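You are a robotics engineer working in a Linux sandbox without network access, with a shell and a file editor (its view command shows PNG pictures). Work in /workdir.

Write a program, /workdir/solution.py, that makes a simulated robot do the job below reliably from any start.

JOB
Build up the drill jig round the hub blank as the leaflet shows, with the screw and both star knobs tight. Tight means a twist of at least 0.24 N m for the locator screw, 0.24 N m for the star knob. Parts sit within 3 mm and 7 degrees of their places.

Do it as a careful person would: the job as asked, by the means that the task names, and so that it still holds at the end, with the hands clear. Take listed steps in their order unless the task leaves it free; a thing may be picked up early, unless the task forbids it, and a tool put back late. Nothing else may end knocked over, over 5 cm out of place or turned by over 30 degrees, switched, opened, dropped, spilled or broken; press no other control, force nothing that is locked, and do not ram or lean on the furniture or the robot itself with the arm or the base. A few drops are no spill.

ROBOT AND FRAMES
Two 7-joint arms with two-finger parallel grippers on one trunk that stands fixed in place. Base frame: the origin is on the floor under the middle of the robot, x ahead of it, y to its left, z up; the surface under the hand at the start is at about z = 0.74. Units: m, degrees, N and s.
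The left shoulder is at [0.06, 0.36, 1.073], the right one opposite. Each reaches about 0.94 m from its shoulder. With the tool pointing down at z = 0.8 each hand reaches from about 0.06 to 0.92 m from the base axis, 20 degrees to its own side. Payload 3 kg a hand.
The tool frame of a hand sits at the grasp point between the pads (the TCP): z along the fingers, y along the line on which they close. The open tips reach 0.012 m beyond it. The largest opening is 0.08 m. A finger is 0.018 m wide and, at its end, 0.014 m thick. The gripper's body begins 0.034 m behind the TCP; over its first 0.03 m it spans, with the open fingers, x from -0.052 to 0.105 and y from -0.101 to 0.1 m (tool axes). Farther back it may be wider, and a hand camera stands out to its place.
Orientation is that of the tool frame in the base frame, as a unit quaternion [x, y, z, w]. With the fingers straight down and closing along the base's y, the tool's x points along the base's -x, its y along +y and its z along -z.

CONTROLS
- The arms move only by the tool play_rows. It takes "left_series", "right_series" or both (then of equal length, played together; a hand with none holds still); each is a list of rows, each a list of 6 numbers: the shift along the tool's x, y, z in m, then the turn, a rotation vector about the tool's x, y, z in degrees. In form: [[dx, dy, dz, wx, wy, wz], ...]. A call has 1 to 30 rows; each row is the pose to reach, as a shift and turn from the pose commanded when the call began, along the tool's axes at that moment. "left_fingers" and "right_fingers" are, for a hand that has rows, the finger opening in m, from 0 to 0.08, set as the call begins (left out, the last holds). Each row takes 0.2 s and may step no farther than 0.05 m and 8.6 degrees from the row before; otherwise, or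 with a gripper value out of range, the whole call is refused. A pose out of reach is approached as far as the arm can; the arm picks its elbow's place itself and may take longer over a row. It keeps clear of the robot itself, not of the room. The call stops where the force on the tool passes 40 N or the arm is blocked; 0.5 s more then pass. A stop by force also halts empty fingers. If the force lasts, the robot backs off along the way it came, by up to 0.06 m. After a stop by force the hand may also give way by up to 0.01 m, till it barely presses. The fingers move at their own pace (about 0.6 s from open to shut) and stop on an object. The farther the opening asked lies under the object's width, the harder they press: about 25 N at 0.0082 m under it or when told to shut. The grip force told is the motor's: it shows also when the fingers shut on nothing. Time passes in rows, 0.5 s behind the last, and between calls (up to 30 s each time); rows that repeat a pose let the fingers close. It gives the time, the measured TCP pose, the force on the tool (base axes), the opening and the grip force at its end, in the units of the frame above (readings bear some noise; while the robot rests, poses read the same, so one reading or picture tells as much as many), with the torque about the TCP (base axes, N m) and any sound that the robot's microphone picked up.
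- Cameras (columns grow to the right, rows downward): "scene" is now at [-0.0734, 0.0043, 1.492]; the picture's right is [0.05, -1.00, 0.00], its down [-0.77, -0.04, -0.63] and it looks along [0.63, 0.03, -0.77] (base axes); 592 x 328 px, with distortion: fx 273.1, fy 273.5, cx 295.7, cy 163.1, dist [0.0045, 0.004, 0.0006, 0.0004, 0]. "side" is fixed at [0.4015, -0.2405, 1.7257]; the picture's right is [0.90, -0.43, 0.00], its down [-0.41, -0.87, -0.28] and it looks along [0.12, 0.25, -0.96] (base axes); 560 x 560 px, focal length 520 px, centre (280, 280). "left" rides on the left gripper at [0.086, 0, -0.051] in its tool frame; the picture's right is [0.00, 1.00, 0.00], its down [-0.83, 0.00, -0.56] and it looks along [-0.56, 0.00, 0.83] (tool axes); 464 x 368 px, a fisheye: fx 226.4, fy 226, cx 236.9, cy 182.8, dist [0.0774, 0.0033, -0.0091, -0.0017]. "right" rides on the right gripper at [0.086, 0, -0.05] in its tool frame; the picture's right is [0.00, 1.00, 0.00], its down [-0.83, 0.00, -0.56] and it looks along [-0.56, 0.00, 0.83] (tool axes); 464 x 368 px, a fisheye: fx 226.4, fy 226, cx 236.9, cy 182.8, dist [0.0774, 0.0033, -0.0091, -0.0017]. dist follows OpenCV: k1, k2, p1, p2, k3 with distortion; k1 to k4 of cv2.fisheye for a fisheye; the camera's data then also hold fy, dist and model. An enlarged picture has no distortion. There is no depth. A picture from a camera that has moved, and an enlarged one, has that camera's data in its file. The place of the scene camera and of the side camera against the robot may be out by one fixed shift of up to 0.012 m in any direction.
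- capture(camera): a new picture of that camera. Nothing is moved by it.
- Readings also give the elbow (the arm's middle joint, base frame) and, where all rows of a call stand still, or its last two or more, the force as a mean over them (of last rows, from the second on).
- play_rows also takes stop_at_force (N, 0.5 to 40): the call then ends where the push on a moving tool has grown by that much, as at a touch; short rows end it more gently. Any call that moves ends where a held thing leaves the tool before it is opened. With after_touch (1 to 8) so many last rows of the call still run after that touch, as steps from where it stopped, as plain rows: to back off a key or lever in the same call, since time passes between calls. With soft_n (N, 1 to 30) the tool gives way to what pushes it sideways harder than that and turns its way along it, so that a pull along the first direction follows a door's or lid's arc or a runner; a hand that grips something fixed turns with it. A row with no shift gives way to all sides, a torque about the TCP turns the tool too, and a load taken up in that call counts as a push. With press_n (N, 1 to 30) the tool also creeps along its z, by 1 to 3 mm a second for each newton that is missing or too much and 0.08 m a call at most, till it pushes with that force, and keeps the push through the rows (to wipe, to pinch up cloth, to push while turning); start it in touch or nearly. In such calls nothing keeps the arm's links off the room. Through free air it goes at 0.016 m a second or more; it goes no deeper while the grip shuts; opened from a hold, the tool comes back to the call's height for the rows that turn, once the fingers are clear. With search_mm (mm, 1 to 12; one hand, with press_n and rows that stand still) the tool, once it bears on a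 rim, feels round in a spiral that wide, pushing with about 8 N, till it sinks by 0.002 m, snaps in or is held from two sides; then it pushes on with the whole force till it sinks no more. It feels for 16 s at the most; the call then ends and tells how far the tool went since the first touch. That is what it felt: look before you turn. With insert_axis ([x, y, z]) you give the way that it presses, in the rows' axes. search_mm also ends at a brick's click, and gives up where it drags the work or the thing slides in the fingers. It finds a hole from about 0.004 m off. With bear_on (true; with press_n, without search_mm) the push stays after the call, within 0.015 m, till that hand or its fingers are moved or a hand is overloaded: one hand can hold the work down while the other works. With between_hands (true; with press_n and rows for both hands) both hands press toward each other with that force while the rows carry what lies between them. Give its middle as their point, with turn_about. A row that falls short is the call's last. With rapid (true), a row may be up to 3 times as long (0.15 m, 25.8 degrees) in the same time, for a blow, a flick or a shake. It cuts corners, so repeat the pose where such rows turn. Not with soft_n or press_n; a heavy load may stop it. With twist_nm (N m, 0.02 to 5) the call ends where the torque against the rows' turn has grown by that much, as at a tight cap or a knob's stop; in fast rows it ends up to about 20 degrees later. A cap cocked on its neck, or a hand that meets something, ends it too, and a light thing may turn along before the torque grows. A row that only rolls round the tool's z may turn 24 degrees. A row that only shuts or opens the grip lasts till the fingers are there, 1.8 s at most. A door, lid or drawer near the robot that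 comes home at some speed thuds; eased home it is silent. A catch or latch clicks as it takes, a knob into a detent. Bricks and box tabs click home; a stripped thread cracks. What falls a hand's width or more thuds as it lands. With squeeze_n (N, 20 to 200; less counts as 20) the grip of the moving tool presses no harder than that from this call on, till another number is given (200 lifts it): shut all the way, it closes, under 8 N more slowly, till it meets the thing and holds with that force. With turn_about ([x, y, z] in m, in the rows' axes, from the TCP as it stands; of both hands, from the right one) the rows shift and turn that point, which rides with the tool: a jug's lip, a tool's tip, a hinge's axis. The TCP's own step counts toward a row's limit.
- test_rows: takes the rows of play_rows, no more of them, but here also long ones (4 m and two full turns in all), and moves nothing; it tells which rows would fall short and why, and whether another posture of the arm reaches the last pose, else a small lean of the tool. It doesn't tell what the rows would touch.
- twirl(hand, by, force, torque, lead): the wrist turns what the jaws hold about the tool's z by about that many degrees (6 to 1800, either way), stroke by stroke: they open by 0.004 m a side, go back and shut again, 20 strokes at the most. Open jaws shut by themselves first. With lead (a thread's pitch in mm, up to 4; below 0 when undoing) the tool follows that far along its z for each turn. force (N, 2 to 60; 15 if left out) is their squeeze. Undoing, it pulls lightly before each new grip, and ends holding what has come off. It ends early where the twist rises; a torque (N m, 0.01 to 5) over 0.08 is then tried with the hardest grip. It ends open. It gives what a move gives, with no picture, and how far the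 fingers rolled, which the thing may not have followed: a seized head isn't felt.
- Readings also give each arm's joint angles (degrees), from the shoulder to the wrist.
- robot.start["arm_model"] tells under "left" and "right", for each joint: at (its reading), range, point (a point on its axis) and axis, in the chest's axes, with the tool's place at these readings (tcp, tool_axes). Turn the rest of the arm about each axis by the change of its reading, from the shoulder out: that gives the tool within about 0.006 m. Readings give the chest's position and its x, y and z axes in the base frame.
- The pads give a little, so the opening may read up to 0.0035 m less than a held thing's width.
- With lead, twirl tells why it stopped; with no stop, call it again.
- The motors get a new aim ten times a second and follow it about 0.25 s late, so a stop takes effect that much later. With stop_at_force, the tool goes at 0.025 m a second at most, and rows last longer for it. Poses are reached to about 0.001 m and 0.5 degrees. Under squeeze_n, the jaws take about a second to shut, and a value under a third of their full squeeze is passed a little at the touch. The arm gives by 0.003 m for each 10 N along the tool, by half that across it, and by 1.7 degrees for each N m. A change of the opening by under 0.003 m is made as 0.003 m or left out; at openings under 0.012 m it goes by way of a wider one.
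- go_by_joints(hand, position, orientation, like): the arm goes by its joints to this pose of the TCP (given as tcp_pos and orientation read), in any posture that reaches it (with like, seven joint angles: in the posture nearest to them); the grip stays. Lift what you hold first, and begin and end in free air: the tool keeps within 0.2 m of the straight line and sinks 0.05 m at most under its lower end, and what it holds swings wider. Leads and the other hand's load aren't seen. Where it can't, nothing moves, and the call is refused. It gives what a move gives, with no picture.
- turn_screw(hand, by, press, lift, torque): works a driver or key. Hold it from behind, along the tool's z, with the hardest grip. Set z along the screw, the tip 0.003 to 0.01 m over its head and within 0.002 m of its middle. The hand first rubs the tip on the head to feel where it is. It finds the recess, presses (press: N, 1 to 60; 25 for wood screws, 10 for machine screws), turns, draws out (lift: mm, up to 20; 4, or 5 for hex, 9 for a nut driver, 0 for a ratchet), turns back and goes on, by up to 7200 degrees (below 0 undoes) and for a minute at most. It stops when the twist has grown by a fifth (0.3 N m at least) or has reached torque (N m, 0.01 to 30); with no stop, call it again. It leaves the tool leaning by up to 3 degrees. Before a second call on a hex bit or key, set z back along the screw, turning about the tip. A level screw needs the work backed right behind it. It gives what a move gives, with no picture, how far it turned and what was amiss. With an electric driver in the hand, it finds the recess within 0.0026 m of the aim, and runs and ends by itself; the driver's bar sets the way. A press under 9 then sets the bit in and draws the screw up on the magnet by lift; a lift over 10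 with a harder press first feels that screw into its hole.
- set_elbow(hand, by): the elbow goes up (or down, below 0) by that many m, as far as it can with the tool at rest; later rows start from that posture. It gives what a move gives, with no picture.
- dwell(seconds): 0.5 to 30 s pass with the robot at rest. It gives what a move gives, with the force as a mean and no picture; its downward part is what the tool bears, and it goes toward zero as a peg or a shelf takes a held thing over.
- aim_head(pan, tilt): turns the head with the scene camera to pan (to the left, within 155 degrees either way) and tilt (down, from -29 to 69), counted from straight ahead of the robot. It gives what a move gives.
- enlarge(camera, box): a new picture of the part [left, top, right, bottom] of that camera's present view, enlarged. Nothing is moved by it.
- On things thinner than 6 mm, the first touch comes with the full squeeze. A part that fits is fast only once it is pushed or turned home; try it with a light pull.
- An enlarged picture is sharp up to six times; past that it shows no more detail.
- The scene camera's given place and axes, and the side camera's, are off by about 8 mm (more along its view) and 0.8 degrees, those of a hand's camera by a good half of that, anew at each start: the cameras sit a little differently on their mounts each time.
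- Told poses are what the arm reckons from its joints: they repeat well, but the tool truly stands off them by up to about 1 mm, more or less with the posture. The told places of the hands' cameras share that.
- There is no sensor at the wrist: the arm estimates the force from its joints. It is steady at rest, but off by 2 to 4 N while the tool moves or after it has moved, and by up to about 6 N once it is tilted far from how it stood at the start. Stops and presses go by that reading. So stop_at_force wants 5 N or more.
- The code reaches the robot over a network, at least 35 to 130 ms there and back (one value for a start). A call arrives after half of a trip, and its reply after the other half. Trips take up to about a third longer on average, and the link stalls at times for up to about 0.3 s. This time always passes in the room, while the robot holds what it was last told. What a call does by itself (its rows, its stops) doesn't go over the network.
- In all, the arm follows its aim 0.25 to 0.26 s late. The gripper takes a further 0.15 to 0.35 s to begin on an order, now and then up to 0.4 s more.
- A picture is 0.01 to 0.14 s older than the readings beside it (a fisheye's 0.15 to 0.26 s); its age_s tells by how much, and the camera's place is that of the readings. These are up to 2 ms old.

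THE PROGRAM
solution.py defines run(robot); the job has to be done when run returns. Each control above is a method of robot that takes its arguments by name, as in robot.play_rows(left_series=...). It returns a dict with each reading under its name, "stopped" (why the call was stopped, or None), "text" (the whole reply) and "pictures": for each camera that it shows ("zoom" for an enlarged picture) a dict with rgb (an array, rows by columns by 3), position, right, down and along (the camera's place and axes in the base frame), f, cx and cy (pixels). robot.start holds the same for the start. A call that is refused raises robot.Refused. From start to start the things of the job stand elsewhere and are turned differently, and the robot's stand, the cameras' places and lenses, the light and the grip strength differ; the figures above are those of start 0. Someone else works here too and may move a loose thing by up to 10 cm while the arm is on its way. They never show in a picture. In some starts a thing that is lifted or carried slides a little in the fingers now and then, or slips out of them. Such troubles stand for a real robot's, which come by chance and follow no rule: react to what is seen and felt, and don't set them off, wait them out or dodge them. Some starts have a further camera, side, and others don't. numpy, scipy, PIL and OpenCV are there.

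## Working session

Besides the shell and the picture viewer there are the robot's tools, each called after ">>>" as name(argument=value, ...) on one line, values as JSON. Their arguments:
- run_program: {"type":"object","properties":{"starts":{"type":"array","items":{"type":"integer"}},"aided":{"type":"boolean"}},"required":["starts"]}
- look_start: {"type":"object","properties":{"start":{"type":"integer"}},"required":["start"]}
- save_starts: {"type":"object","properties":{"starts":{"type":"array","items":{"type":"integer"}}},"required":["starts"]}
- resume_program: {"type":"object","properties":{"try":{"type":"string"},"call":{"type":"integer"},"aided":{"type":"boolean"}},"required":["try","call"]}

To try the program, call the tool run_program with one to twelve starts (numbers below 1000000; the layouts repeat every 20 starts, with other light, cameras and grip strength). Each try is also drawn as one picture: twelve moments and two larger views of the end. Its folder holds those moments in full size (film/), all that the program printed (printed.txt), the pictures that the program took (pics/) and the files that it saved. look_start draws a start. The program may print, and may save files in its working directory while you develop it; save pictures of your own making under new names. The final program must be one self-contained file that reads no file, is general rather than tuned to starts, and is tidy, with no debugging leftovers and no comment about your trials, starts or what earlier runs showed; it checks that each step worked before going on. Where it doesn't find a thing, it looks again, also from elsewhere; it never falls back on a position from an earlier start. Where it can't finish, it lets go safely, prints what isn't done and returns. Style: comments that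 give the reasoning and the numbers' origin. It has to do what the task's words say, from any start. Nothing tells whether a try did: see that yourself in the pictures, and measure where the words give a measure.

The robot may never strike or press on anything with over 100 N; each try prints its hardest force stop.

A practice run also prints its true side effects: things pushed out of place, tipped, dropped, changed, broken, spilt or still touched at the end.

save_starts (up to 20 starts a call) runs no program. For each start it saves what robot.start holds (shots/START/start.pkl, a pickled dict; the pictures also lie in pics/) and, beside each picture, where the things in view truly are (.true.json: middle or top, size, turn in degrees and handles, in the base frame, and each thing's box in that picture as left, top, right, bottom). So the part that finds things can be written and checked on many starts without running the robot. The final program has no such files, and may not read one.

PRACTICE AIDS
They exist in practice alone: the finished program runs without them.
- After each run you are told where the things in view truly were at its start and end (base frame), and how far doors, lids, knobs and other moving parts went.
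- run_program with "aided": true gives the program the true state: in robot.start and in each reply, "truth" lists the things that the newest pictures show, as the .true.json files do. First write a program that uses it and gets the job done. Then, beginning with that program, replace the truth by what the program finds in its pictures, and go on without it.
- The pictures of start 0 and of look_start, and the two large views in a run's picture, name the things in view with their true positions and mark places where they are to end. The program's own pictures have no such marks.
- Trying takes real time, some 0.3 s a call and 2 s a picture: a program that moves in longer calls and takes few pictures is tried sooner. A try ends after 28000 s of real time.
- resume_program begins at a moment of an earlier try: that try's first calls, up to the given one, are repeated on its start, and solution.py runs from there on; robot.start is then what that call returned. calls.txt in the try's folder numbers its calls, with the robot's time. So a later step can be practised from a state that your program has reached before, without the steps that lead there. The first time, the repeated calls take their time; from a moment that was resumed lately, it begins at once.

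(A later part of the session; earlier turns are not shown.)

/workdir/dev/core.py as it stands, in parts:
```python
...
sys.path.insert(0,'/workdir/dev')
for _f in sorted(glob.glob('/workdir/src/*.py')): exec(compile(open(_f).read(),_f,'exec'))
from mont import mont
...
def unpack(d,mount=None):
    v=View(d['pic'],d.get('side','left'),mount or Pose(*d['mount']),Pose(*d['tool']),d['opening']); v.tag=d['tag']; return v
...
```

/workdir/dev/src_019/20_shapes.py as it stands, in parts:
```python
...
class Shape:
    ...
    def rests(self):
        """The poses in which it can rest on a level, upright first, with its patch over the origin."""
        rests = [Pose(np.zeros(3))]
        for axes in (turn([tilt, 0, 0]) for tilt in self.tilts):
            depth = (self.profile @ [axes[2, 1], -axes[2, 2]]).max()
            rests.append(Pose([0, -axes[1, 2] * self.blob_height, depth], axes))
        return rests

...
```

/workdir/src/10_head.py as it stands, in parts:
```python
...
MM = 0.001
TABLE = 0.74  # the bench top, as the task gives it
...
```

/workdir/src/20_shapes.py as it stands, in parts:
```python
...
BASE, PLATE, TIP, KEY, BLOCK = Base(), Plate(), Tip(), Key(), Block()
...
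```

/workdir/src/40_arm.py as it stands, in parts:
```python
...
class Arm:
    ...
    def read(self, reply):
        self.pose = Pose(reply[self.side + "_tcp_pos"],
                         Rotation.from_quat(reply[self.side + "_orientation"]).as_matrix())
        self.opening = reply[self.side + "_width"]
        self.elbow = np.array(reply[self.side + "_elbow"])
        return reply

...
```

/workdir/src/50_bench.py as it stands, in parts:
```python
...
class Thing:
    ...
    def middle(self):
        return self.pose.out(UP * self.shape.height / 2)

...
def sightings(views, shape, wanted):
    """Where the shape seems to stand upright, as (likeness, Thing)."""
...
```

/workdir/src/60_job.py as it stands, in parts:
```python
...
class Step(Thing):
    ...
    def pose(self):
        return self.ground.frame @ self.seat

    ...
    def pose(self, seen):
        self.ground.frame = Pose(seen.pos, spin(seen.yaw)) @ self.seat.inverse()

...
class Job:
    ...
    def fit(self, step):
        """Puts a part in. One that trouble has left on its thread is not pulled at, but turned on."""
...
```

```bash
cd /workdir && sed 's#/workdir/src/#/workdir/dev/src_019/#' dev/core.py > /tmp/core019.py && cat > /tmp/c0.py <<'EOF'
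exec(open('/tmp/core019.py').read())
for run in sys.argv[1:]:
    f=sorted(glob.glob(f'/workdir/runs/{run}/survey*.pkl'))[0]
    V=[unpack(d) for d in pickle.load(open(f,'rb'))]
    for fl in [(TABLE, "bench", None), (TABLE + 5 * MM, "wood", None)]:
        for sc,t in sightings(V,KEY,KEY.rests[0],fl,lambda p:True):
            if sc>0.2: print(run,fl[1],t.middle.round(3),round(t.pose.yaw),round(sc,2))
EOF
OMP_NUM_THREADS=1 python3 /tmp/c0.py 021_start607 021_start611 021_start614 021_start602; diff <(sed -n '/^class Key/,/^class Block/p' dev/src_019/20_shapes.py) <(sed -n '/^class Key/,/^class Block/p' src/20_shapes.py); diff dev/src_019/30_vision.py src/30_vision.py; grep -n "blob_height" -A3 dev/src_019/20_shapes.py; sed -n '/^def nearest_views/,/^def sightings/p' dev/src_019/50_bench.py
```

```text
021_start607 bench [ 0.31  -0.205  0.798] 76 0.28
021_start607 bench [ 0.312 -0.198  0.794] 78 0.47
021_start611 bench [ 0.476 -0.261  0.798] -79 0.45
021_start614 bench [ 0.345 -0.254  0.797] 83 0.32
021_start614 bench [ 0.347 -0.248  0.796] 85 0.47
021_start602 bench [ 0.47  -0.23   0.798] -83 0.3
021_start602 bench [ 0.469 -0.223  0.798] -83 0.51
7,10c7,13
<     search_yaws = steps(90, 6)
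<     blob_height = height - half[2]
<     tilts, profile = (87,), np.array([(3, 6), (8, 97.5)]) * MM
<     stem_width, stem_end = np.array([6, 76.5]) * MM
---
>     search_yaws, rolls = steps(90, 6), np.arange(0, 180, 20)
>     heart = UP * (height - half[2])
>     cylinders = np.array([(3, 6, 78.5), (5.5, 78.5, 92.5)]) * MM  # the shaft and its collar
>     pinch_spots = np.r_[np.arange(20, 70, 4)[:, None] * MM * UP, heart + steps(24 * MM, 8 * MM)[:, None] * [1, 0, 0]]
> 
>     def pinch_yaws(self, up):
>         return 0, 90, 180, 270
14d16
<         middle = UP * (self.height - self.half[2])
18c20
<                 edge = middle + (a + b) * core
---
>                 edge = self.heart + (a + b) * core
27,31c29,30
<         middle, inner = UP * (self.height - self.half[2]), self.half - 0.5 * self.rounding
<         return behind_box(points, eye, middle - inner, middle + inner)
< 
<     def skin(self):
<         return grid(steps(self.half[0], 4 * MM), steps(self.half[1], 4 * MM), [self.height])
---
>         inner = self.half - 0.5 * self.rounding
>         return behind_box(points, eye, self.heart - inner, self.heart + inner)
33,34c32,34
<     def back(self):
<         return grid(steps(self.half[0], 4 * MM), [self.half[1]], self.blob_height + steps(6 * MM, 3 * MM))
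---
>     def flats(self):
>         points = grid(*(spaced(-half, half) for half in self.half))
>         return self.heart + points[np.isclose(abs(points), self.half).any(1)]
59,60c59,60
<         cells = np.round((points[:, :2] - self.low) / self.cell).astype(int)
<         return tuple(cells[((cells >= 0) & (cells < self.shape)).all(1)].T)
---
>         cells = np.round((points[..., :2] - self.low) / self.cell).astype(int)
>         return tuple(np.clip(cells, 0, np.subtract(self.shape, 1)).T)
149a150
>             stride = 1 + min(len(shifts) // 200, len(points) // 50)  # a wide search makes do with fewer points
151,153c152,154
<             found = sample(field, view.project(points + shifts[:, None]))
<             wanted = np.c_[normals[:, 0] ** 2 - normals[:, 1] ** 2, 2 * normals.prod(1)]
<             total += (found * wanted).sum((1, 2))
---
>             found = sample(field, view.project(points[::stride] + shifts[:, None]))
>             wanted = np.c_[normals[:, 0] ** 2 - normals[:, 1] ** 2, 2 * normals.prod(1)][::stride]
>             total += np.einsum("spk,pk->s", found, wanted) * len(points) / len(wanted)
228c229
<     poses = [pose.spun(yaw, UP * shape.blob_height) for yaw in yaws]
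---
>     poses = [pose.spun(yaw, shape.heart) for yaw in yaws]
233a235,255
> def attitudes(shape):
>     """The ways in which a fallen shape may be turned, with its axis in directions 15 degrees apart."""
>     for tilt in range(0, shape.most_tilt + 1, 15):
>         count = max(round(24 * np.sin(np.radians(tilt))), 1)
>         for angle, roll in itertools.product(np.arange(count) * 360 / count, shape.rolls):
>             yield turn(level(tilt, angle)) @ spin(roll)
> 
> 
> def tumble(views, shape, places, slack):
>     """The ten likeliest poses of a shape that may be turned anyhow, with its heart near one of the places."""
>     middle, around = places.mean(0), grid(*[(-1, 0, 1)] * 3)
>     poses = [Pose(middle - axes @ shape.heart, axes) for axes in attitudes(shape)]
>     scores = np.array([agreement(views, shape, pose, places - middle, slack) for pose in poses])
>     for which in np.argsort(-scores.max(1))[:10]:
>         pose = poses[which].moved(places[scores[which].argmax()] - middle)
>         for scale in (1, 0.7, 0.5, 0.35):
>             turned = [pose.turned(8 * scale * way, shape.heart) for way in around[length(around) <= 1]]
>             pose = search(views, shape, turned, around * slack * scale, slack * scale)
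>         yield refine(views, shape, pose, deviations(3 * MM, 3 * MM, 6, 6))
> 
> 
267a290,294
> 
> 
> def lowest(tool, opening):
>     """The height of the hand's lowest corner."""
>     return tool.pos[2] + (hand_boxes(opening) * tool.axes[2]).min(1).sum(1).min()
83:    def blob_height(self):
84-        """The height of the middle of its painted patch in a picture."""
85-        return 0.6 * self.height
86-
--
93:            rests.append(Pose([0, -axes[1, 2] * self.blob_height, depth], axes))
94-        return rests
95-
96-    def looks(self, pose):
--
178:    blob_height = deck = thickness
179-    large_holes = [level(35 * MM, angle, 12 * MM) for angle in (135, -45)]
180-    small_holes = [level(35 * MM, angle, 12 * MM) for angle in (45, -135)]
181-    cylinders = [(9 * MM, 12 * MM, 26 * MM), (10 * MM, 26 * MM, 36 * MM)]
--
233:    blob_height = height - half[2]
234-    tilts, profile = (87,), np.array([(3, 6), (8, 97.5)]) * MM
235-    stem_width, stem_end = np.array([6, 76.5]) * MM
236-
--
259:        return grid(steps(self.half[0], 4 * MM), [self.half[1]], self.blob_height + steps(6 * MM, 3 * MM))
260-
261-
262-class Block(Shape):
def nearest_views(views, pose, shape):
    """Up to four views of the place, all by one arm: the two arms disagree by up to 3 mm."""
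    views = [view for view in views if view.shows(pose.out([UP * shape.height / 2, UP * shape.height])).all()]
    views.sort(key=lambda view: view.pixel_size(pose.pos))
    return max(([view for view in views[:5] if view.side == side][:4] for side in ("left", "right")), key=len)


def sightings(views, shape, rest, floor, wanted):
```

```bash
cd /workdir && cat > dev/lg.sh <<'EOF'
# short log: sh dev/lg.sh run
grep -vE "see_held|see_host|calibrat|set_elbow|seated fit|   held |find_jig fit" /workdir/runs/$1/log.txt | sed 's/np.float64//g; s/examine fit.*/EX/' | grep -v " EX$" | cut -c1-${2:-230}
EOF
sh dev/lg.sh 021_start602 | sed -n 2,175p
```

```text
== find_jig call 0 t 0 [ 26.  -2.   5. 128.   0.  54.  31.] [  1.  -5.   1. 138.   0.  47.   2.]
== find_parts call 30 t 55.2 [ 22.  43.  16.  73. -11.  66.   8.] [-22. -41.  -4. 159.  -2.  62. -24.]
   surveyed 16 lost None real 117
   identified 14 of 16 [('bush plat', 0.499, 0.104, 0.757, 0), ('hub blank', 0.747, 0.126, 0.753, 0), ('small dri', 0.589, -0.123, 0.751, 0), ('rest butt', 0.48, -0.162, 0.752, 0), ('rest butt', 0.512, -0.327, 0.75, 0), ('large dr
== make_room call 55 t 84.0 [ -8. -43. -18. 159. -13.  63. -15.] [-12. -20.  11. 153.   5.  46.  -5.]
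== fit centre locator call 55 t 84.0 [ -8. -43. -18. 159. -13.  63. -15.] [-12. -20.  11. 153.   5.  46.  -5.]
Setback: no centre locator has been seen.
   surveyed 16 lost ('centre lo', 0.685, -0.041, 0.753, 0) real 249
   identified 0 of 1 []
   examined guess ('centre lo', 0.685, -0.041, 0.77, 0) -> ('centre lo', 0.687, -0.044, 0.764, 29) 0.12 8s; truth [{'centre': [0.778, -0.115, 0.753], 'yaw': 133.0, 'tilt': 0}]
   examined guess ('centre lo', 0.412, 0.074, 0.768, 6) -> ('centre lo', 0.411, 0.075, 0.769, 19) 0.21 7s; truth [{'centre': [0.778, -0.115, 0.753], 'yaw': 133.0, 'tilt': 0}]
   examined guess ('centre lo', 0.748, 0.124, 0.755, 10) -> ('centre lo', 0.753, 0.129, 0.756, 155) 0.73 8s; truth [{'centre': [0.778, -0.115, 0.753], 'yaw': 133.0, 'tilt': 0}]
   identified 0 of 1 []
   take left ('centre lo', 0.753, 0.129, 0.756, 155) hand [-0.  0.  0. 22.] tool [-1.9 -1.7 -9.4] holdtilt 25 width 24.0 handicap 2.7
   [28] close_in fit 0.29 [([0.7477, 0.1266, 0.7658], (-113.3))]
   [29] close_in fit 0.25 [([0.751, 0.1302, 0.7659], (-114.2))]
Setback: the centre locator is not where it was.
   surveyed 30 lost ('centre lo', 0.753, 0.129, 0.754, 154) real 661
   identified 1 of 1 [('centre lo', 0.777, -0.115, 0.755, 0)]
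   examined guess ('centre lo', 0.777, -0.115, 0.755, 0) -> ('centre lo', 0.778, -0.115, 0.754, 5) 0.37 7s; truth [{'centre': [0.778, -0.115, 0.753], 'yaw': 133.0, 'tilt': 0}]
   examined guess ('centre lo', 0.89, 0.332, 0.763, 123) -> ('centre lo', 0.881, 0.338, 0.76, 112) 0.00 9s; truth [{'centre': [0.778, -0.115, 0.753], 'yaw': 133.0, 'tilt': 0}]
   examined guess ('centre lo', 0.778, -0.115, 0.754, 4) -> ('centre lo', 0.778, -0.115, 0.753, 0) 0.33 7s; truth [{'centre': [0.778, -0.115, 0.753], 'yaw': 133.0, 'tilt': 0}]
   examined guess ('centre lo', 0.413, 0.072, 0.77, 12) -> ('centre lo', 0.412, 0.073, 0.769, 10) 0.24 8s; truth [{'centre': [0.778, -0.115, 0.753], 'yaw': 133.0, 'tilt': 0}]
   examined guess ('centre lo', 0.419, 0.001, 0.767, 5) -> ('centre lo', 0.415, 0.001, 0.77, 20) 0.17 7s; truth [{'centre': [0.778, -0.115, 0.753], 'yaw': 133.0, 'tilt': 0}]
   examined guess ('centre lo', 0.778, -0.116, 0.754, 4) -> ('centre lo', 0.777, -0.115, 0.753, 0) 0.30 7s; truth [{'centre': [0.778, -0.115, 0.753], 'yaw': 133.0, 'tilt': 0}]
   examined guess ('centre lo', 0.746, 0.126, 0.756, 6) -> ('centre lo', 0.747, 0.125, 0.757, 89) 0.21 6s; truth [{'centre': [0.778, -0.115, 0.753], 'yaw': 133.0, 'tilt': 0}]
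   identified 0 of 1 []
   take right ('centre lo', 0.778, -0.115, 0.754, 5) hand [-4.  1.  0. 30.] tool [ 0.  0. 24.] holdtilt 180 width 24.0 handicap 0.0
   [58] close_in fit 0.62 [([0.7776, -0.1163, 0.7417], (-1.2))]
   [59] close_in fit 0.65 [([0.7793, -0.1152, 0.7405], (-1.6))]
   [60] close_in fit 0.70 [([0.7795, -0.1156, 0.7408], (-1.7))]
   seized [-0.2506  0.     24.2546] 179.6 0.0231
   down [0.2842 0.2523 0.614 ] [-1.5  1.2  3.3]
   seated True [ 0.5 -0.3  0.1]
== fit locator screw call 230 t 559.1 [-35. -41.   9. 159.   7.  62. -32.] [ 21.  45.   7.  90.  -6.  45. -30.]
   take left ('locator s', 0.579, -0.057, 0.762, 0) hand [  0.  -0.   0. -80.] tool [ 0.   0.  49.5] holdtilt 180 width 13.0 handicap 0.0
   [72] close_in fit 0.84 [([0.5789, -0.057, 0.7402], (-0.0))]
   [73] close_in fit 0.76 [([0.5793, -0.057, 0.7402], (-0.0))]
   [74] close_in fit 0.75 [([0.5791, -0.0562, 0.7406], (-0.0))]
   seized [ 0.0442  0.     49.5484] 179.8 0.012
   down [ 0.1841 -0.1191  0.3776] [-0.9  0.8  0.9]
   >> twirl 653.5 None | fingers rolled: 1060.0 / strokes: 7
   >> twirl 714.8 the twist at the wrist rose to the torque asked for | fingers rolled: 569.0 / strokes: 7 / stopped: the twist at the wrist rose to the torque asked for
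   turned to [0.3841 0.7809 2.3776]
   seated True [-0.6  0.3  0.5]
== tighten locator screw call 257 t 717.5 [  13.   55.   29.   75.  -29.   58. -130.] [-12. -41. -13. 158. -10.  63. -18.]
Setback: no hex key has been seen.
   surveyed 86 lost ('hex key', 0.684, -0.041, 0.795, 0) real 1474
   identified 0 of 1 []
   examined guess ('hex key', 0.483, -0.22, 0.806, 19) -> ('hex key', 0.478, -0.223, 0.798, 10) 0.55 26s; truth []
   identified 0 of 0 []
   take left ('hex key', 0.478, -0.223, 0.798, 10) hand [  1.  -9.   0. -82.] tool [  0.    0.  100.5] holdtilt 180 width 16.0 handicap 0.0
   [90] close_in fit 0.50 [([0.49, -0.2286, 0.7425], (97.7))]
   [91] close_in fit 0.44 [([0.4882, -0.2217, 0.7436], (98.4))]
   [92] close_in fit 0.44 [([0.4906, -0.2227, 0.7431], (98.6))]
   seized [ -0.5637   0.     100.7434] 179.8 0.0174
   INJECTED drop of hex key at [ 0.6185 -0.096   0.9062] row 8 of 17
   truth []
Setback: injected drop of the hex key.
   surveyed 93 lost ('hex key', 0.622, -0.096, 0.921, 3) real 1632
   gone ('small dri', 0.589, -0.123, 0.751, 0)
   identified 0 of 1 []
   examined guess ('hex key', 0.597, -0.011, 0.796, 180) -> ('hex key', 0.597, -0.009, 0.795, 179) 0.60 26s; truth []
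   identified 1 of 1 [('small dri', 0.625, -0.143, 0.749, 0)]
   take left ('hex key', 0.597, -0.009, 0.795, 179) hand [  0.  -0.   0. -64.] tool [ 0.  0. 36.] holdtilt 1 width 6.0 handicap 1.7
   [97] close_in fit 0.84 [([0.5994, -0.0133, 0.85], (-66.4))]
   [98] close_in fit 0.83 [([0.5996, -0.0137, 0.8511], (-66.6))]
   [99] close_in fit 0.86 [([0.6, -0.0141, 0.851], (-66.5))]
   seized [ -0.6144   0.     -36.3809] 1.0 0.0053
   hand over hex key
   take right ('hex key', 0.45, -0.02, 0.985, 91) hand [91.  0.  0. 90.] tool [  0.    0.  100.5] holdtilt 180 width 16.0 handicap 0.0
   [100] close_in fit 0.81 [([0.4554, 0.0385, 0.9872], (-96.5))]
   [101] close_in fit 0.47 [([0.4572, 0.0369, 0.9875], (-77.5))]
   [102] close_in fit 0.47 [([0.4574, 0.0379, 0.9912], (-75.1))]
   seized [ -0.1685   0.     100.6438] 179.9 0.0157
   handed over [array([ -54.,   25.,   72.,  145.,   95.,   61., -158.]), array([   1.,    8.,   13.,  148.,  106.,   84., -157.])]
   >> turn_screw 983.4 the twist has grown | turned: 5.0 / stopped: the twist has grown
   >> play_rows 984.8 stopped in row 4 (right hand): the torque grew by the amount asked; the commanded pose is now the measured one | right joints allow a turn about the tool's z of: [180.0, -220.0] / stopped in row 4 (right hand
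== return_key call 381 t 987.3 [-163.   52.  141.  157.  -32.   71.    2.] [ 40.  31. -14. 106.  26.  30. -44.]
   [118] find_again fit 0.86 [([0.4689, -0.2241, 0.7424], (98.7))]
Setback: the key's block is not where it was.
   down [ 0.2614  0.23   -1.6076] [-0.9  3.6  3. ]
   take left ('hex key', 0.469, -0.222, 0.799, 0) hand [  0.   0.   0. -81.] tool [  0.    0.  100.5] holdtilt 180 width 16.0 handicap 0.0
   [129] close_in fit 0.39 [([0.4687, -0.2279, 0.7423], (98.0))]
   [130] close_in fit 0.27 [([0.4693, -0.2281, 0.7423], (98.3))]
   [131] close_in fit 0.31 [([0.4713, -0.2328, 0.7375], (98.7))]
   seized [ -0.5266   0.     100.2163] 179.8 0.0154
   down [ 0.01   -0.9947  1.2051] [ 0.1 -4.1 -0.5]
== fit rest button call 420 t 1048.8 [-94. -47. 140.  89.  39.  53. -50.] [-14. -41. -11. 159.  -8.  62. -19.]
   take right ('rest butt', 0.512, -0.327, 0.75, 0) hand [-0. -0.  0. 60.] tool [ 0.  0. 23.] holdtilt 180 width 18.0 handicap 0.0
   [142] close_in fit 0.72 [([0.514, -0.3271, 0.7403], (0.0))]
   [143] close_in fit 0.62 [([0.5147, -0.327, 0.7403], (0.0))]
   [144] close_in fit 0.72 [([0.5146, -0.3271, 0.7412], (0.0))]
   seized [ 0.3113  0.     22.1431] 180.0 0.016
   down [ 0.2669 -0.2954  0.8267] [-0.3 -0.3 -1.7]
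   seated True [ 0.4 -0.3  0.4]
== fit rest button call 444 t 1085.4 [-163.   51.  141.  157.  -32.   70.    1.] [ 34.  51. -11.  79.  11.  51.  20.]
   take right ('rest butt', 0.788, -0.024, 0.749, 0) hand [ 5. -9.  0. 30.] tool [ 0.   0.  24.4] holdtilt 170 width 18.0 handicap 1.0
   [156] close_in fit 0.60 [([0.7904, -0.0223, 0.7398], (0.0))]
   [157] close_in fit 0.59 [([0.7912, -0.022, 0.7399], (0.0))]
   [158] close_in fit 0.68 [([0.7903, -0.0232, 0.7414], (0.0))]
   seized [ 4.3547  0.     23.5276] 170.1 0.0162
   set down rest button
   set down at ('rest butt', 0.455, -0.391, 0.75, 0)
   take right ('rest butt', 0.455, -0.391, 0.75, 0) hand [ 0.  0.  0. 40.] tool [ 0.  0. 23.] holdtilt 180 width 18.0 handicap 0.0
   [162] close_in fit 0.73 [([0.4552, -0.3896, 0.7403], (0.0))]
   [163] close_in fit 0.66 [([0.4558, -0.3896, 0.7403], (-0.0))]
   [164] close_in fit 0.76 [([0.4556, -0.3906, 0.7417], (-0.0))]
   seized [ 0.0194  0.     23.287 ] 179.8 0.0158
   INJECTED drop of rest button at [ 0.6129 -0.1069  0.7953] row 14 of 24
   truth [{'name': 'rest button', 'centre': [0.72, -0.042, 0.76], 'size': [0.018, 0.018, 0.019], 'yaw': -69.0, 'tilt': 0, 'foot_top_z': [0.751, 0.77]}, {'name': 'rest button', 'centre': [0.481, -0.162, 0.749], 'size': [0.018, 0.01
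Setback: injected drop of the rest button.
   surveyed 165 lost ('rest butt', 0.613, -0.107, 0.841, 0) real 2171
   identified 1 of 1 [('rest butt', 0.598, -0.121, 0.745, 0)]
   examined guess ('rest butt', 0.598, -0.121, 0.745, 0) -> ('rest butt', 0.599, -0.12, 0.75, 30) 0.39 5s; truth [{'centre': [0.72, -0.042, 0.76], 'yaw': -69.0, 'tilt': 0}, {'centre': [0.481, -0.162, 0.749], 'yaw': 0.0, 'tilt': 0}
   examined guess ('rest butt', 0.599, -0.12, 0.735, 5) -> ('rest butt', 0.597, -0.123, 0.75, 15) 0.41 5s; truth [{'centre': [0.72, -0.042, 0.76], 'yaw': -69.0, 'tilt': 0}, {'centre': [0.481, -0.162, 0.749], 'yaw': 0.0, 'tilt': 0}
   examined guess ('rest butt', 0.481, -0.163, 0.75, 3) -> ('rest butt', 0.48, -0.162, 0.75, 0) 0.62 6s; truth [{'centre': [0.72, -0.042, 0.76], 'yaw': -69.0, 'tilt': 0}, {'centre': [0.481, -0.162, 0.749], 'yaw': 0.0, 'tilt': 0}, 
   identified 0 of 0 []
   take left ('rest butt', 0.48, -0.162, 0.752, 0) hand [-15. -13.   0. -50.] tool [ 0.   0.  25.4] holdtilt 160 width 18.0 handicap 2.0
   [177] close_in fit 0.51 [([0.4797, -0.1594, 0.7429], (-0.0))]
   [178] close_in fit 0.05 [([0.4807, -0.1572, 0.7429], (-0.0))]
Setback: the rest button is not where it was.
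   surveyed 179 lost ('rest butt', 0.48, -0.159, 0.752, 0) real 2331
   gone ('rest butt', 0.48, -0.162, 0.75, 0)
   identified 0 of 1 []
   examined guess ('rest butt', 0.569, -0.143, 0.74, 21) -> ('rest butt', 0.567, -0.142, 0.75, 16) 0.40 5s; truth [{'centre': [0.72, -0.042, 0.76], 'yaw': -69.0, 'tilt': 0}, {'centre': [0.566, -0.145, 0.748], 'yaw': -12.0, 'tilt':
   examined guess ('rest butt', 0.596, -0.118, 0.74, 6) -> ('rest butt', 0.596, -0.122, 0.75, 16) 0.39 4s; truth [{'centre': [0.72, -0.042, 0.76], 'yaw': -69.0, 'tilt': 0}, {'centre': [0.566, -0.145, 0.748], 'yaw': -12.0, 'tilt': 
   examined guess ('rest butt', 0.785, -0.505, 0.75, 109) -> ('rest butt', 0.78, -0.506, 0.751, 169) 0.03 5s; truth [{'centre': [0.72, -0.042, 0.76], 'yaw': -69.0, 'tilt': 0}, {'centre': [0.566, -0.145, 0.748], 'yaw': -12.0, 'tilt
   examined guess ('rest butt', 0.739, -0.464, 0.789, 146) -> ('rest butt', 0.746, -0.47, 0.784, 32) 0.01 5s; truth [{'centre': [0.72, -0.042, 0.76], 'yaw': -69.0, 'tilt': 0}, {'centre': [0.566, -0.145, 0.748], 'yaw': -12.0, 'tilt
   examined guess ('rest butt', 0.775, -0.471, 0.757, 47) -> ('rest butt', 0.779, -0.473, 0.752, 146) 0.00 5s; truth [{'centre': [0.72, -0.042, 0.76], 'yaw': -69.0, 'tilt': 0}, {'centre': [0.566, -0.145, 0.748], 'yaw': -12.0, 'til
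   examined guess ('rest butt', 0.732, -0.495, 0.752, 66) -> ('rest butt', 0.732, -0.49, 0.76, 74) 0.01 5s; truth [{'centre': [0.72, -0.042, 0.76], 'yaw': -69.0, 'tilt': 0}, {'centre': [0.566, -0.145, 0.748], 'yaw': -12.0, 'tilt':
   identified 0 of 1 []
   examined guess ('rest butt', 0.568, -0.143, 0.746, 25) -> ('rest butt', 0.569, -0.141, 0.75, 37) 0.39 5s; truth [{'centre': [0.72, -0.042, 0.76], 'yaw': -69.0, 'tilt': 0}, {'centre': [0.566, -0.145, 0.748], 'yaw': -12.0, 'tilt'
   examined guess ('rest butt', 0.596, -0.118, 0.74, 6) -> ('rest butt', 0.597, -0.122, 0.75, 16) 0.40 5s; truth [{'centre': [0.72, -0.042, 0.76], 'yaw': -69.0, 'tilt': 0}, {'centre': [0.566, -0.145, 0.748], 'yaw': -12.0, 'tilt': 
   examined guess ('rest butt', 0.785, -0.505, 0.75, 109) -> ('rest butt', 0.781, -0.504, 0.751, 163) 0.02 5s; truth [{'centre': [0.72, -0.042, 0.76], 'yaw': -69.0, 'tilt': 0}, {'centre': [0.566, -0.145, 0.748], 'yaw': -12.0, 'til
   examined guess ('rest butt', 0.739, -0.464, 0.789, 146) -> ('rest butt', 0.745, -0.47, 0.785, 33) 0.01 5s; truth [{'centre': [0.72, -0.042, 0.76], 'yaw': -69.0, 'tilt': 0}, {'centre': [0.566, -0.145, 0.748], 'yaw': -12.0, 'tilt
   examined guess ('rest butt', 0.775, -0.471, 0.757, 47) -> ('rest butt', 0.78, -0.473, 0.758, 143) 0.00 5s; truth [{'centre': [0.72, -0.042, 0.76], 'yaw': -69.0, 'tilt': 0}, {'centre': [0.566, -0.145, 0.748], 'yaw': -12.0, 'tilt
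   examined guess ('rest butt', 0.732, -0.495, 0.752, 66) -> ('rest butt', 0.732, -0.498, 0.752, 73) 0.01 5s; truth [{'centre': [0.72, -0.042, 0.76], 'yaw': -69.0, 'tilt': 0}, {'centre': [0.566, -0.145, 0.748], 'yaw': -12.0, 'tilt
   identified 0 of 0 []
   take left ('rest butt', 0.567, -0.142, 0.75, 16) hand [-14.  -7.   0. -11.] tool [ 0.  0. 23.] holdtilt 180 width 18.0 handicap 0.0
   [227] close_in fit 0.23 [([0.5621, -0.1448, 0.7412], (-0.9))]
Setback: the rest button is not where it was.
   surveyed 228 lost ('rest butt', 0.567, -0.142, 0.75, 16) real 2773
   identified 0 of 1 []
   examined guess ('rest butt', 0.568, -0.142, 0.741, 30) -> ('rest butt', 0.566, -0.143, 0.75, 16) 0.38 4s; truth [{'centre': [0.72, -0.042, 0.76], 'yaw': -69.0, 'tilt': 0}, {'centre': [0.566, -0.145, 0.748], 'yaw': -12.0, 'tilt'
   examined guess ('rest butt', 0.599, -0.12, 0.746, 22) -> ('rest butt', 0.596, -0.123, 0.75, 18) 0.40 4s; truth [{'centre': [0.72, -0.042, 0.76], 'yaw': -69.0, 'tilt': 0}, {'centre': [0.566, -0.145, 0.748], 'yaw': -12.0, 'tilt':
   examined guess ('rest butt', 0.785, -0.504, 0.748, 112) -> ('rest butt', 0.78, -0.506, 0.751, 166) 0.03 5s; truth [{'centre': [0.72, -0.042, 0.76], 'yaw': -69.0, 'tilt': 0}, {'centre': [0.566, -0.145, 0.748], 'yaw': -12.0, 'til
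   examined guess ('rest butt', 0.781, -0.471, 0.751, 133) -> ('rest butt', 0.778, -0.472, 0.752, 146) 0.02 4s; truth [{'centre': [0.72, -0.042, 0.76], 'yaw': -69.0, 'tilt': 0}, {'centre': [0.566, -0.145, 0.748], 'yaw': -12.0, 'ti
   examined guess ('rest butt', 0.739, -0.504, 0.75, 119) -> ('rest butt', 0.746, -0.51, 0.753, 139) 0.04 4s; truth [{'centre': [0.72, -0.042, 0.76], 'yaw': -69.0, 'tilt': 0}, {'centre': [0.566, -0.145, 0.748], 'yaw': -12.0, 'tilt
   examined guess ('rest butt', 0.739, -0.504, 0.75, 119) -> ('rest butt', 0.746, -0.51, 0.753, 139) 0.05 4s; truth [{'centre': [0.72, -0.042, 0.76], 'yaw': -69.0, 'tilt': 0}, {'centre': [0.566, -0.145, 0.748], 'yaw': -12.0, 'tilt
   examined guess ('rest butt', 0.735, -0.473, 0.758, 128) -> ('rest butt', 0.742, -0.472, 0.75, 32) 0.03 4s; truth [{'centre': [0.72, -0.042, 0.76], 'yaw': -69.0, 'tilt': 0}, {'centre': [0.566, -0.145, 0.748], 'yaw': -12.0, 'tilt
   identified 0 of 0 []
   take right ('rest butt', 0.597, -0.122, 0.75, 16) hand [-14.   8.   0.   1.] tool [ 0.  0. 23.] holdtilt 180 width 18.0 handicap 0.0
   [256] close_in fit 0.23 [([0.5915, -0.1219, 0.7421], (0.7))]
Setback: the rest button is not where it was.
   surveyed 257 lost ('rest butt', 0.597, -0.122, 0.75, 16) real 3044
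   identified 0 of 1 []
   examined guess ('rest butt', 0.57, -0.145, 0.741, 22) -> ('rest butt', 0.568, -0.143, 0.75, 19) 0.39 4s; truth [{'centre': [0.72, -0.042, 0.76], 'yaw': -69.0, 'tilt': 0}, {'centre': [0.566, -0.145, 0.748], 'yaw': -12.0, 'tilt':
   examined guess ('rest butt', 0.568, -0.143, 0.747, 163) -> ('rest butt', 0.567, -0.142, 0.75, 14) 0.42 4s; truth [{'centre': [0.72, -0.042, 0.76], 'yaw': -69.0, 'tilt': 0}, {'centre': [0.566, -0.145, 0.748], 'yaw': -12.0, 'tilt
   examined guess ('rest butt', 0.782, -0.474, 0.752, 122) -> ('rest butt', 0.778, -0.47, 0.752, 132) 0.01 4s; truth [{'centre': [0.72, -0.042, 0.76], 'yaw': -69.0, 'tilt': 0}, {'centre': [0.566, -0.145, 0.748], 'yaw': -12.0, 'til
   examined guess ('rest butt', 0.783, -0.505, 0.749, 111) -> ('rest butt', 0.786, -0.507, 0.752, 154) 0.02 5s; truth [{'centre': [0.72, -0.042, 0.76], 'yaw': -69.0, 'tilt': 0}, {'centre': [0.566, -0.145, 0.748], 'yaw': -12.0, 'ti
   examined guess ('rest butt', 0.764, -0.466, 0.773, 38) -> ('rest butt', 0.768, -0.474, 0.776, 65) 0.01 5s; truth [{'centre': [0.72, -0.042, 0.76], 'yaw': -69.0, 'tilt': 0}, {'centre': [0.566, -0.145, 0.748], 'yaw': -12.0, 'tilt
   examined guess ('rest butt', 0.739, -0.507, 0.748, 62) -> ('rest butt', 0.746, -0.51, 0.753, 139) 0.04 5s; truth [{'centre': [0.72, -0.042, 0.76], 'yaw': -69.0, 'tilt': 0}, {'centre': [0.566, -0.145, 0.748], 'yaw': -12.0, 'tilt
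   identified 0 of 0 []
   take right ('rest butt', 0.567, -0.142, 0.75, 14) hand [-11.  -9.   0. 169.] tool [ 0.  0. 23.] holdtilt 180 width 18.0 handicap 0.0
   [281] close_in fit 0.49 [([0.5711, -0.1459, 0.7403], (0.0))]
   [282] close_in fit 0.44 [([0.5712, -0.1453, 0.7403], (-0.8))]
   [283] close_in fit 0.36 [([0.5719, -0.1455, 0.7397], (-0.5))]
   seized [ 0.0854  0.     23.3071] 179.9 0.0164
   search from [ 0.6664 -0.0108  0.7809]
   >> play_rows 1928.1 None | right joints allow a turn about the tool's z of: [50.0, -330.0] / the right tool went since the first touch: [-0.0006, -0.0007, -0.0009]
   search from [ 0.6659 -0.0118  0.78  ]
   >> play_rows 1944.9 None | right joints allow a turn about the tool's z of: [40.0, -330.0] / the right tool went since the first touch: [0.0002, -0.0012, -0.0005]
   down [-0.2774 -1.2689  3.0464] [1. 2. 4.]
```

```bash
cd /workdir && ls && ls src dev runs && wc -l src/*.py
```

```text
alltruth.pkl
dev
pics
runs
shots
solution.py
src
start0
dev:
__pycache__
cal0.py
core.py
costs.py
ed.py
found.pkl
idall.py
inject.py
lg.sh
lib0.py
lint.py
m0_left.npy
main.py
mk.sh
mont.py
mounts.pkl
src_019
sub.py
tg.py
tgm.py
tp.py
x1.py
x2.py
x3.py
x4.py
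x5.py
x6.py

runs:
002_start0
003_start0
004_start0
005_start0
006_start0
006_start12
006_start27
007_start0
007_start4
007_start7
008_start100
008_start101
008_start102
008_start103
008_start104
008_start105
008_start106
008_start107
008_start108
008_start109
009_start110
009_start111
009_start112
009_start113
009_start114
009_start115
009_start116
009_start117
009_start118
009_start119
010_start200
010_start201
010_start205
010_start216
011_start216
012_start301
012_start303
012_start312
012_start316
013_start301
014_start301
015_start301
016_start404
016_start406
016_start412
016_start416
017_start412
018_start406
019_start216
019_start316
019_start404
019_start406
020_start501
020_start508
020_start513
020_start519
021_start602
021_start607
021_start611
021_start614

src:
10_head.py
20_shapes.py
30_vision.py
40_arm.py
50_bench.py
60_job.py
  121 src/10_head.py
  291 src/20_shapes.py
  296 src/30_vision.py
  218 src/40_arm.py
  233 src/50_bench.py
  687 src/60_job.py
 1846 total
```

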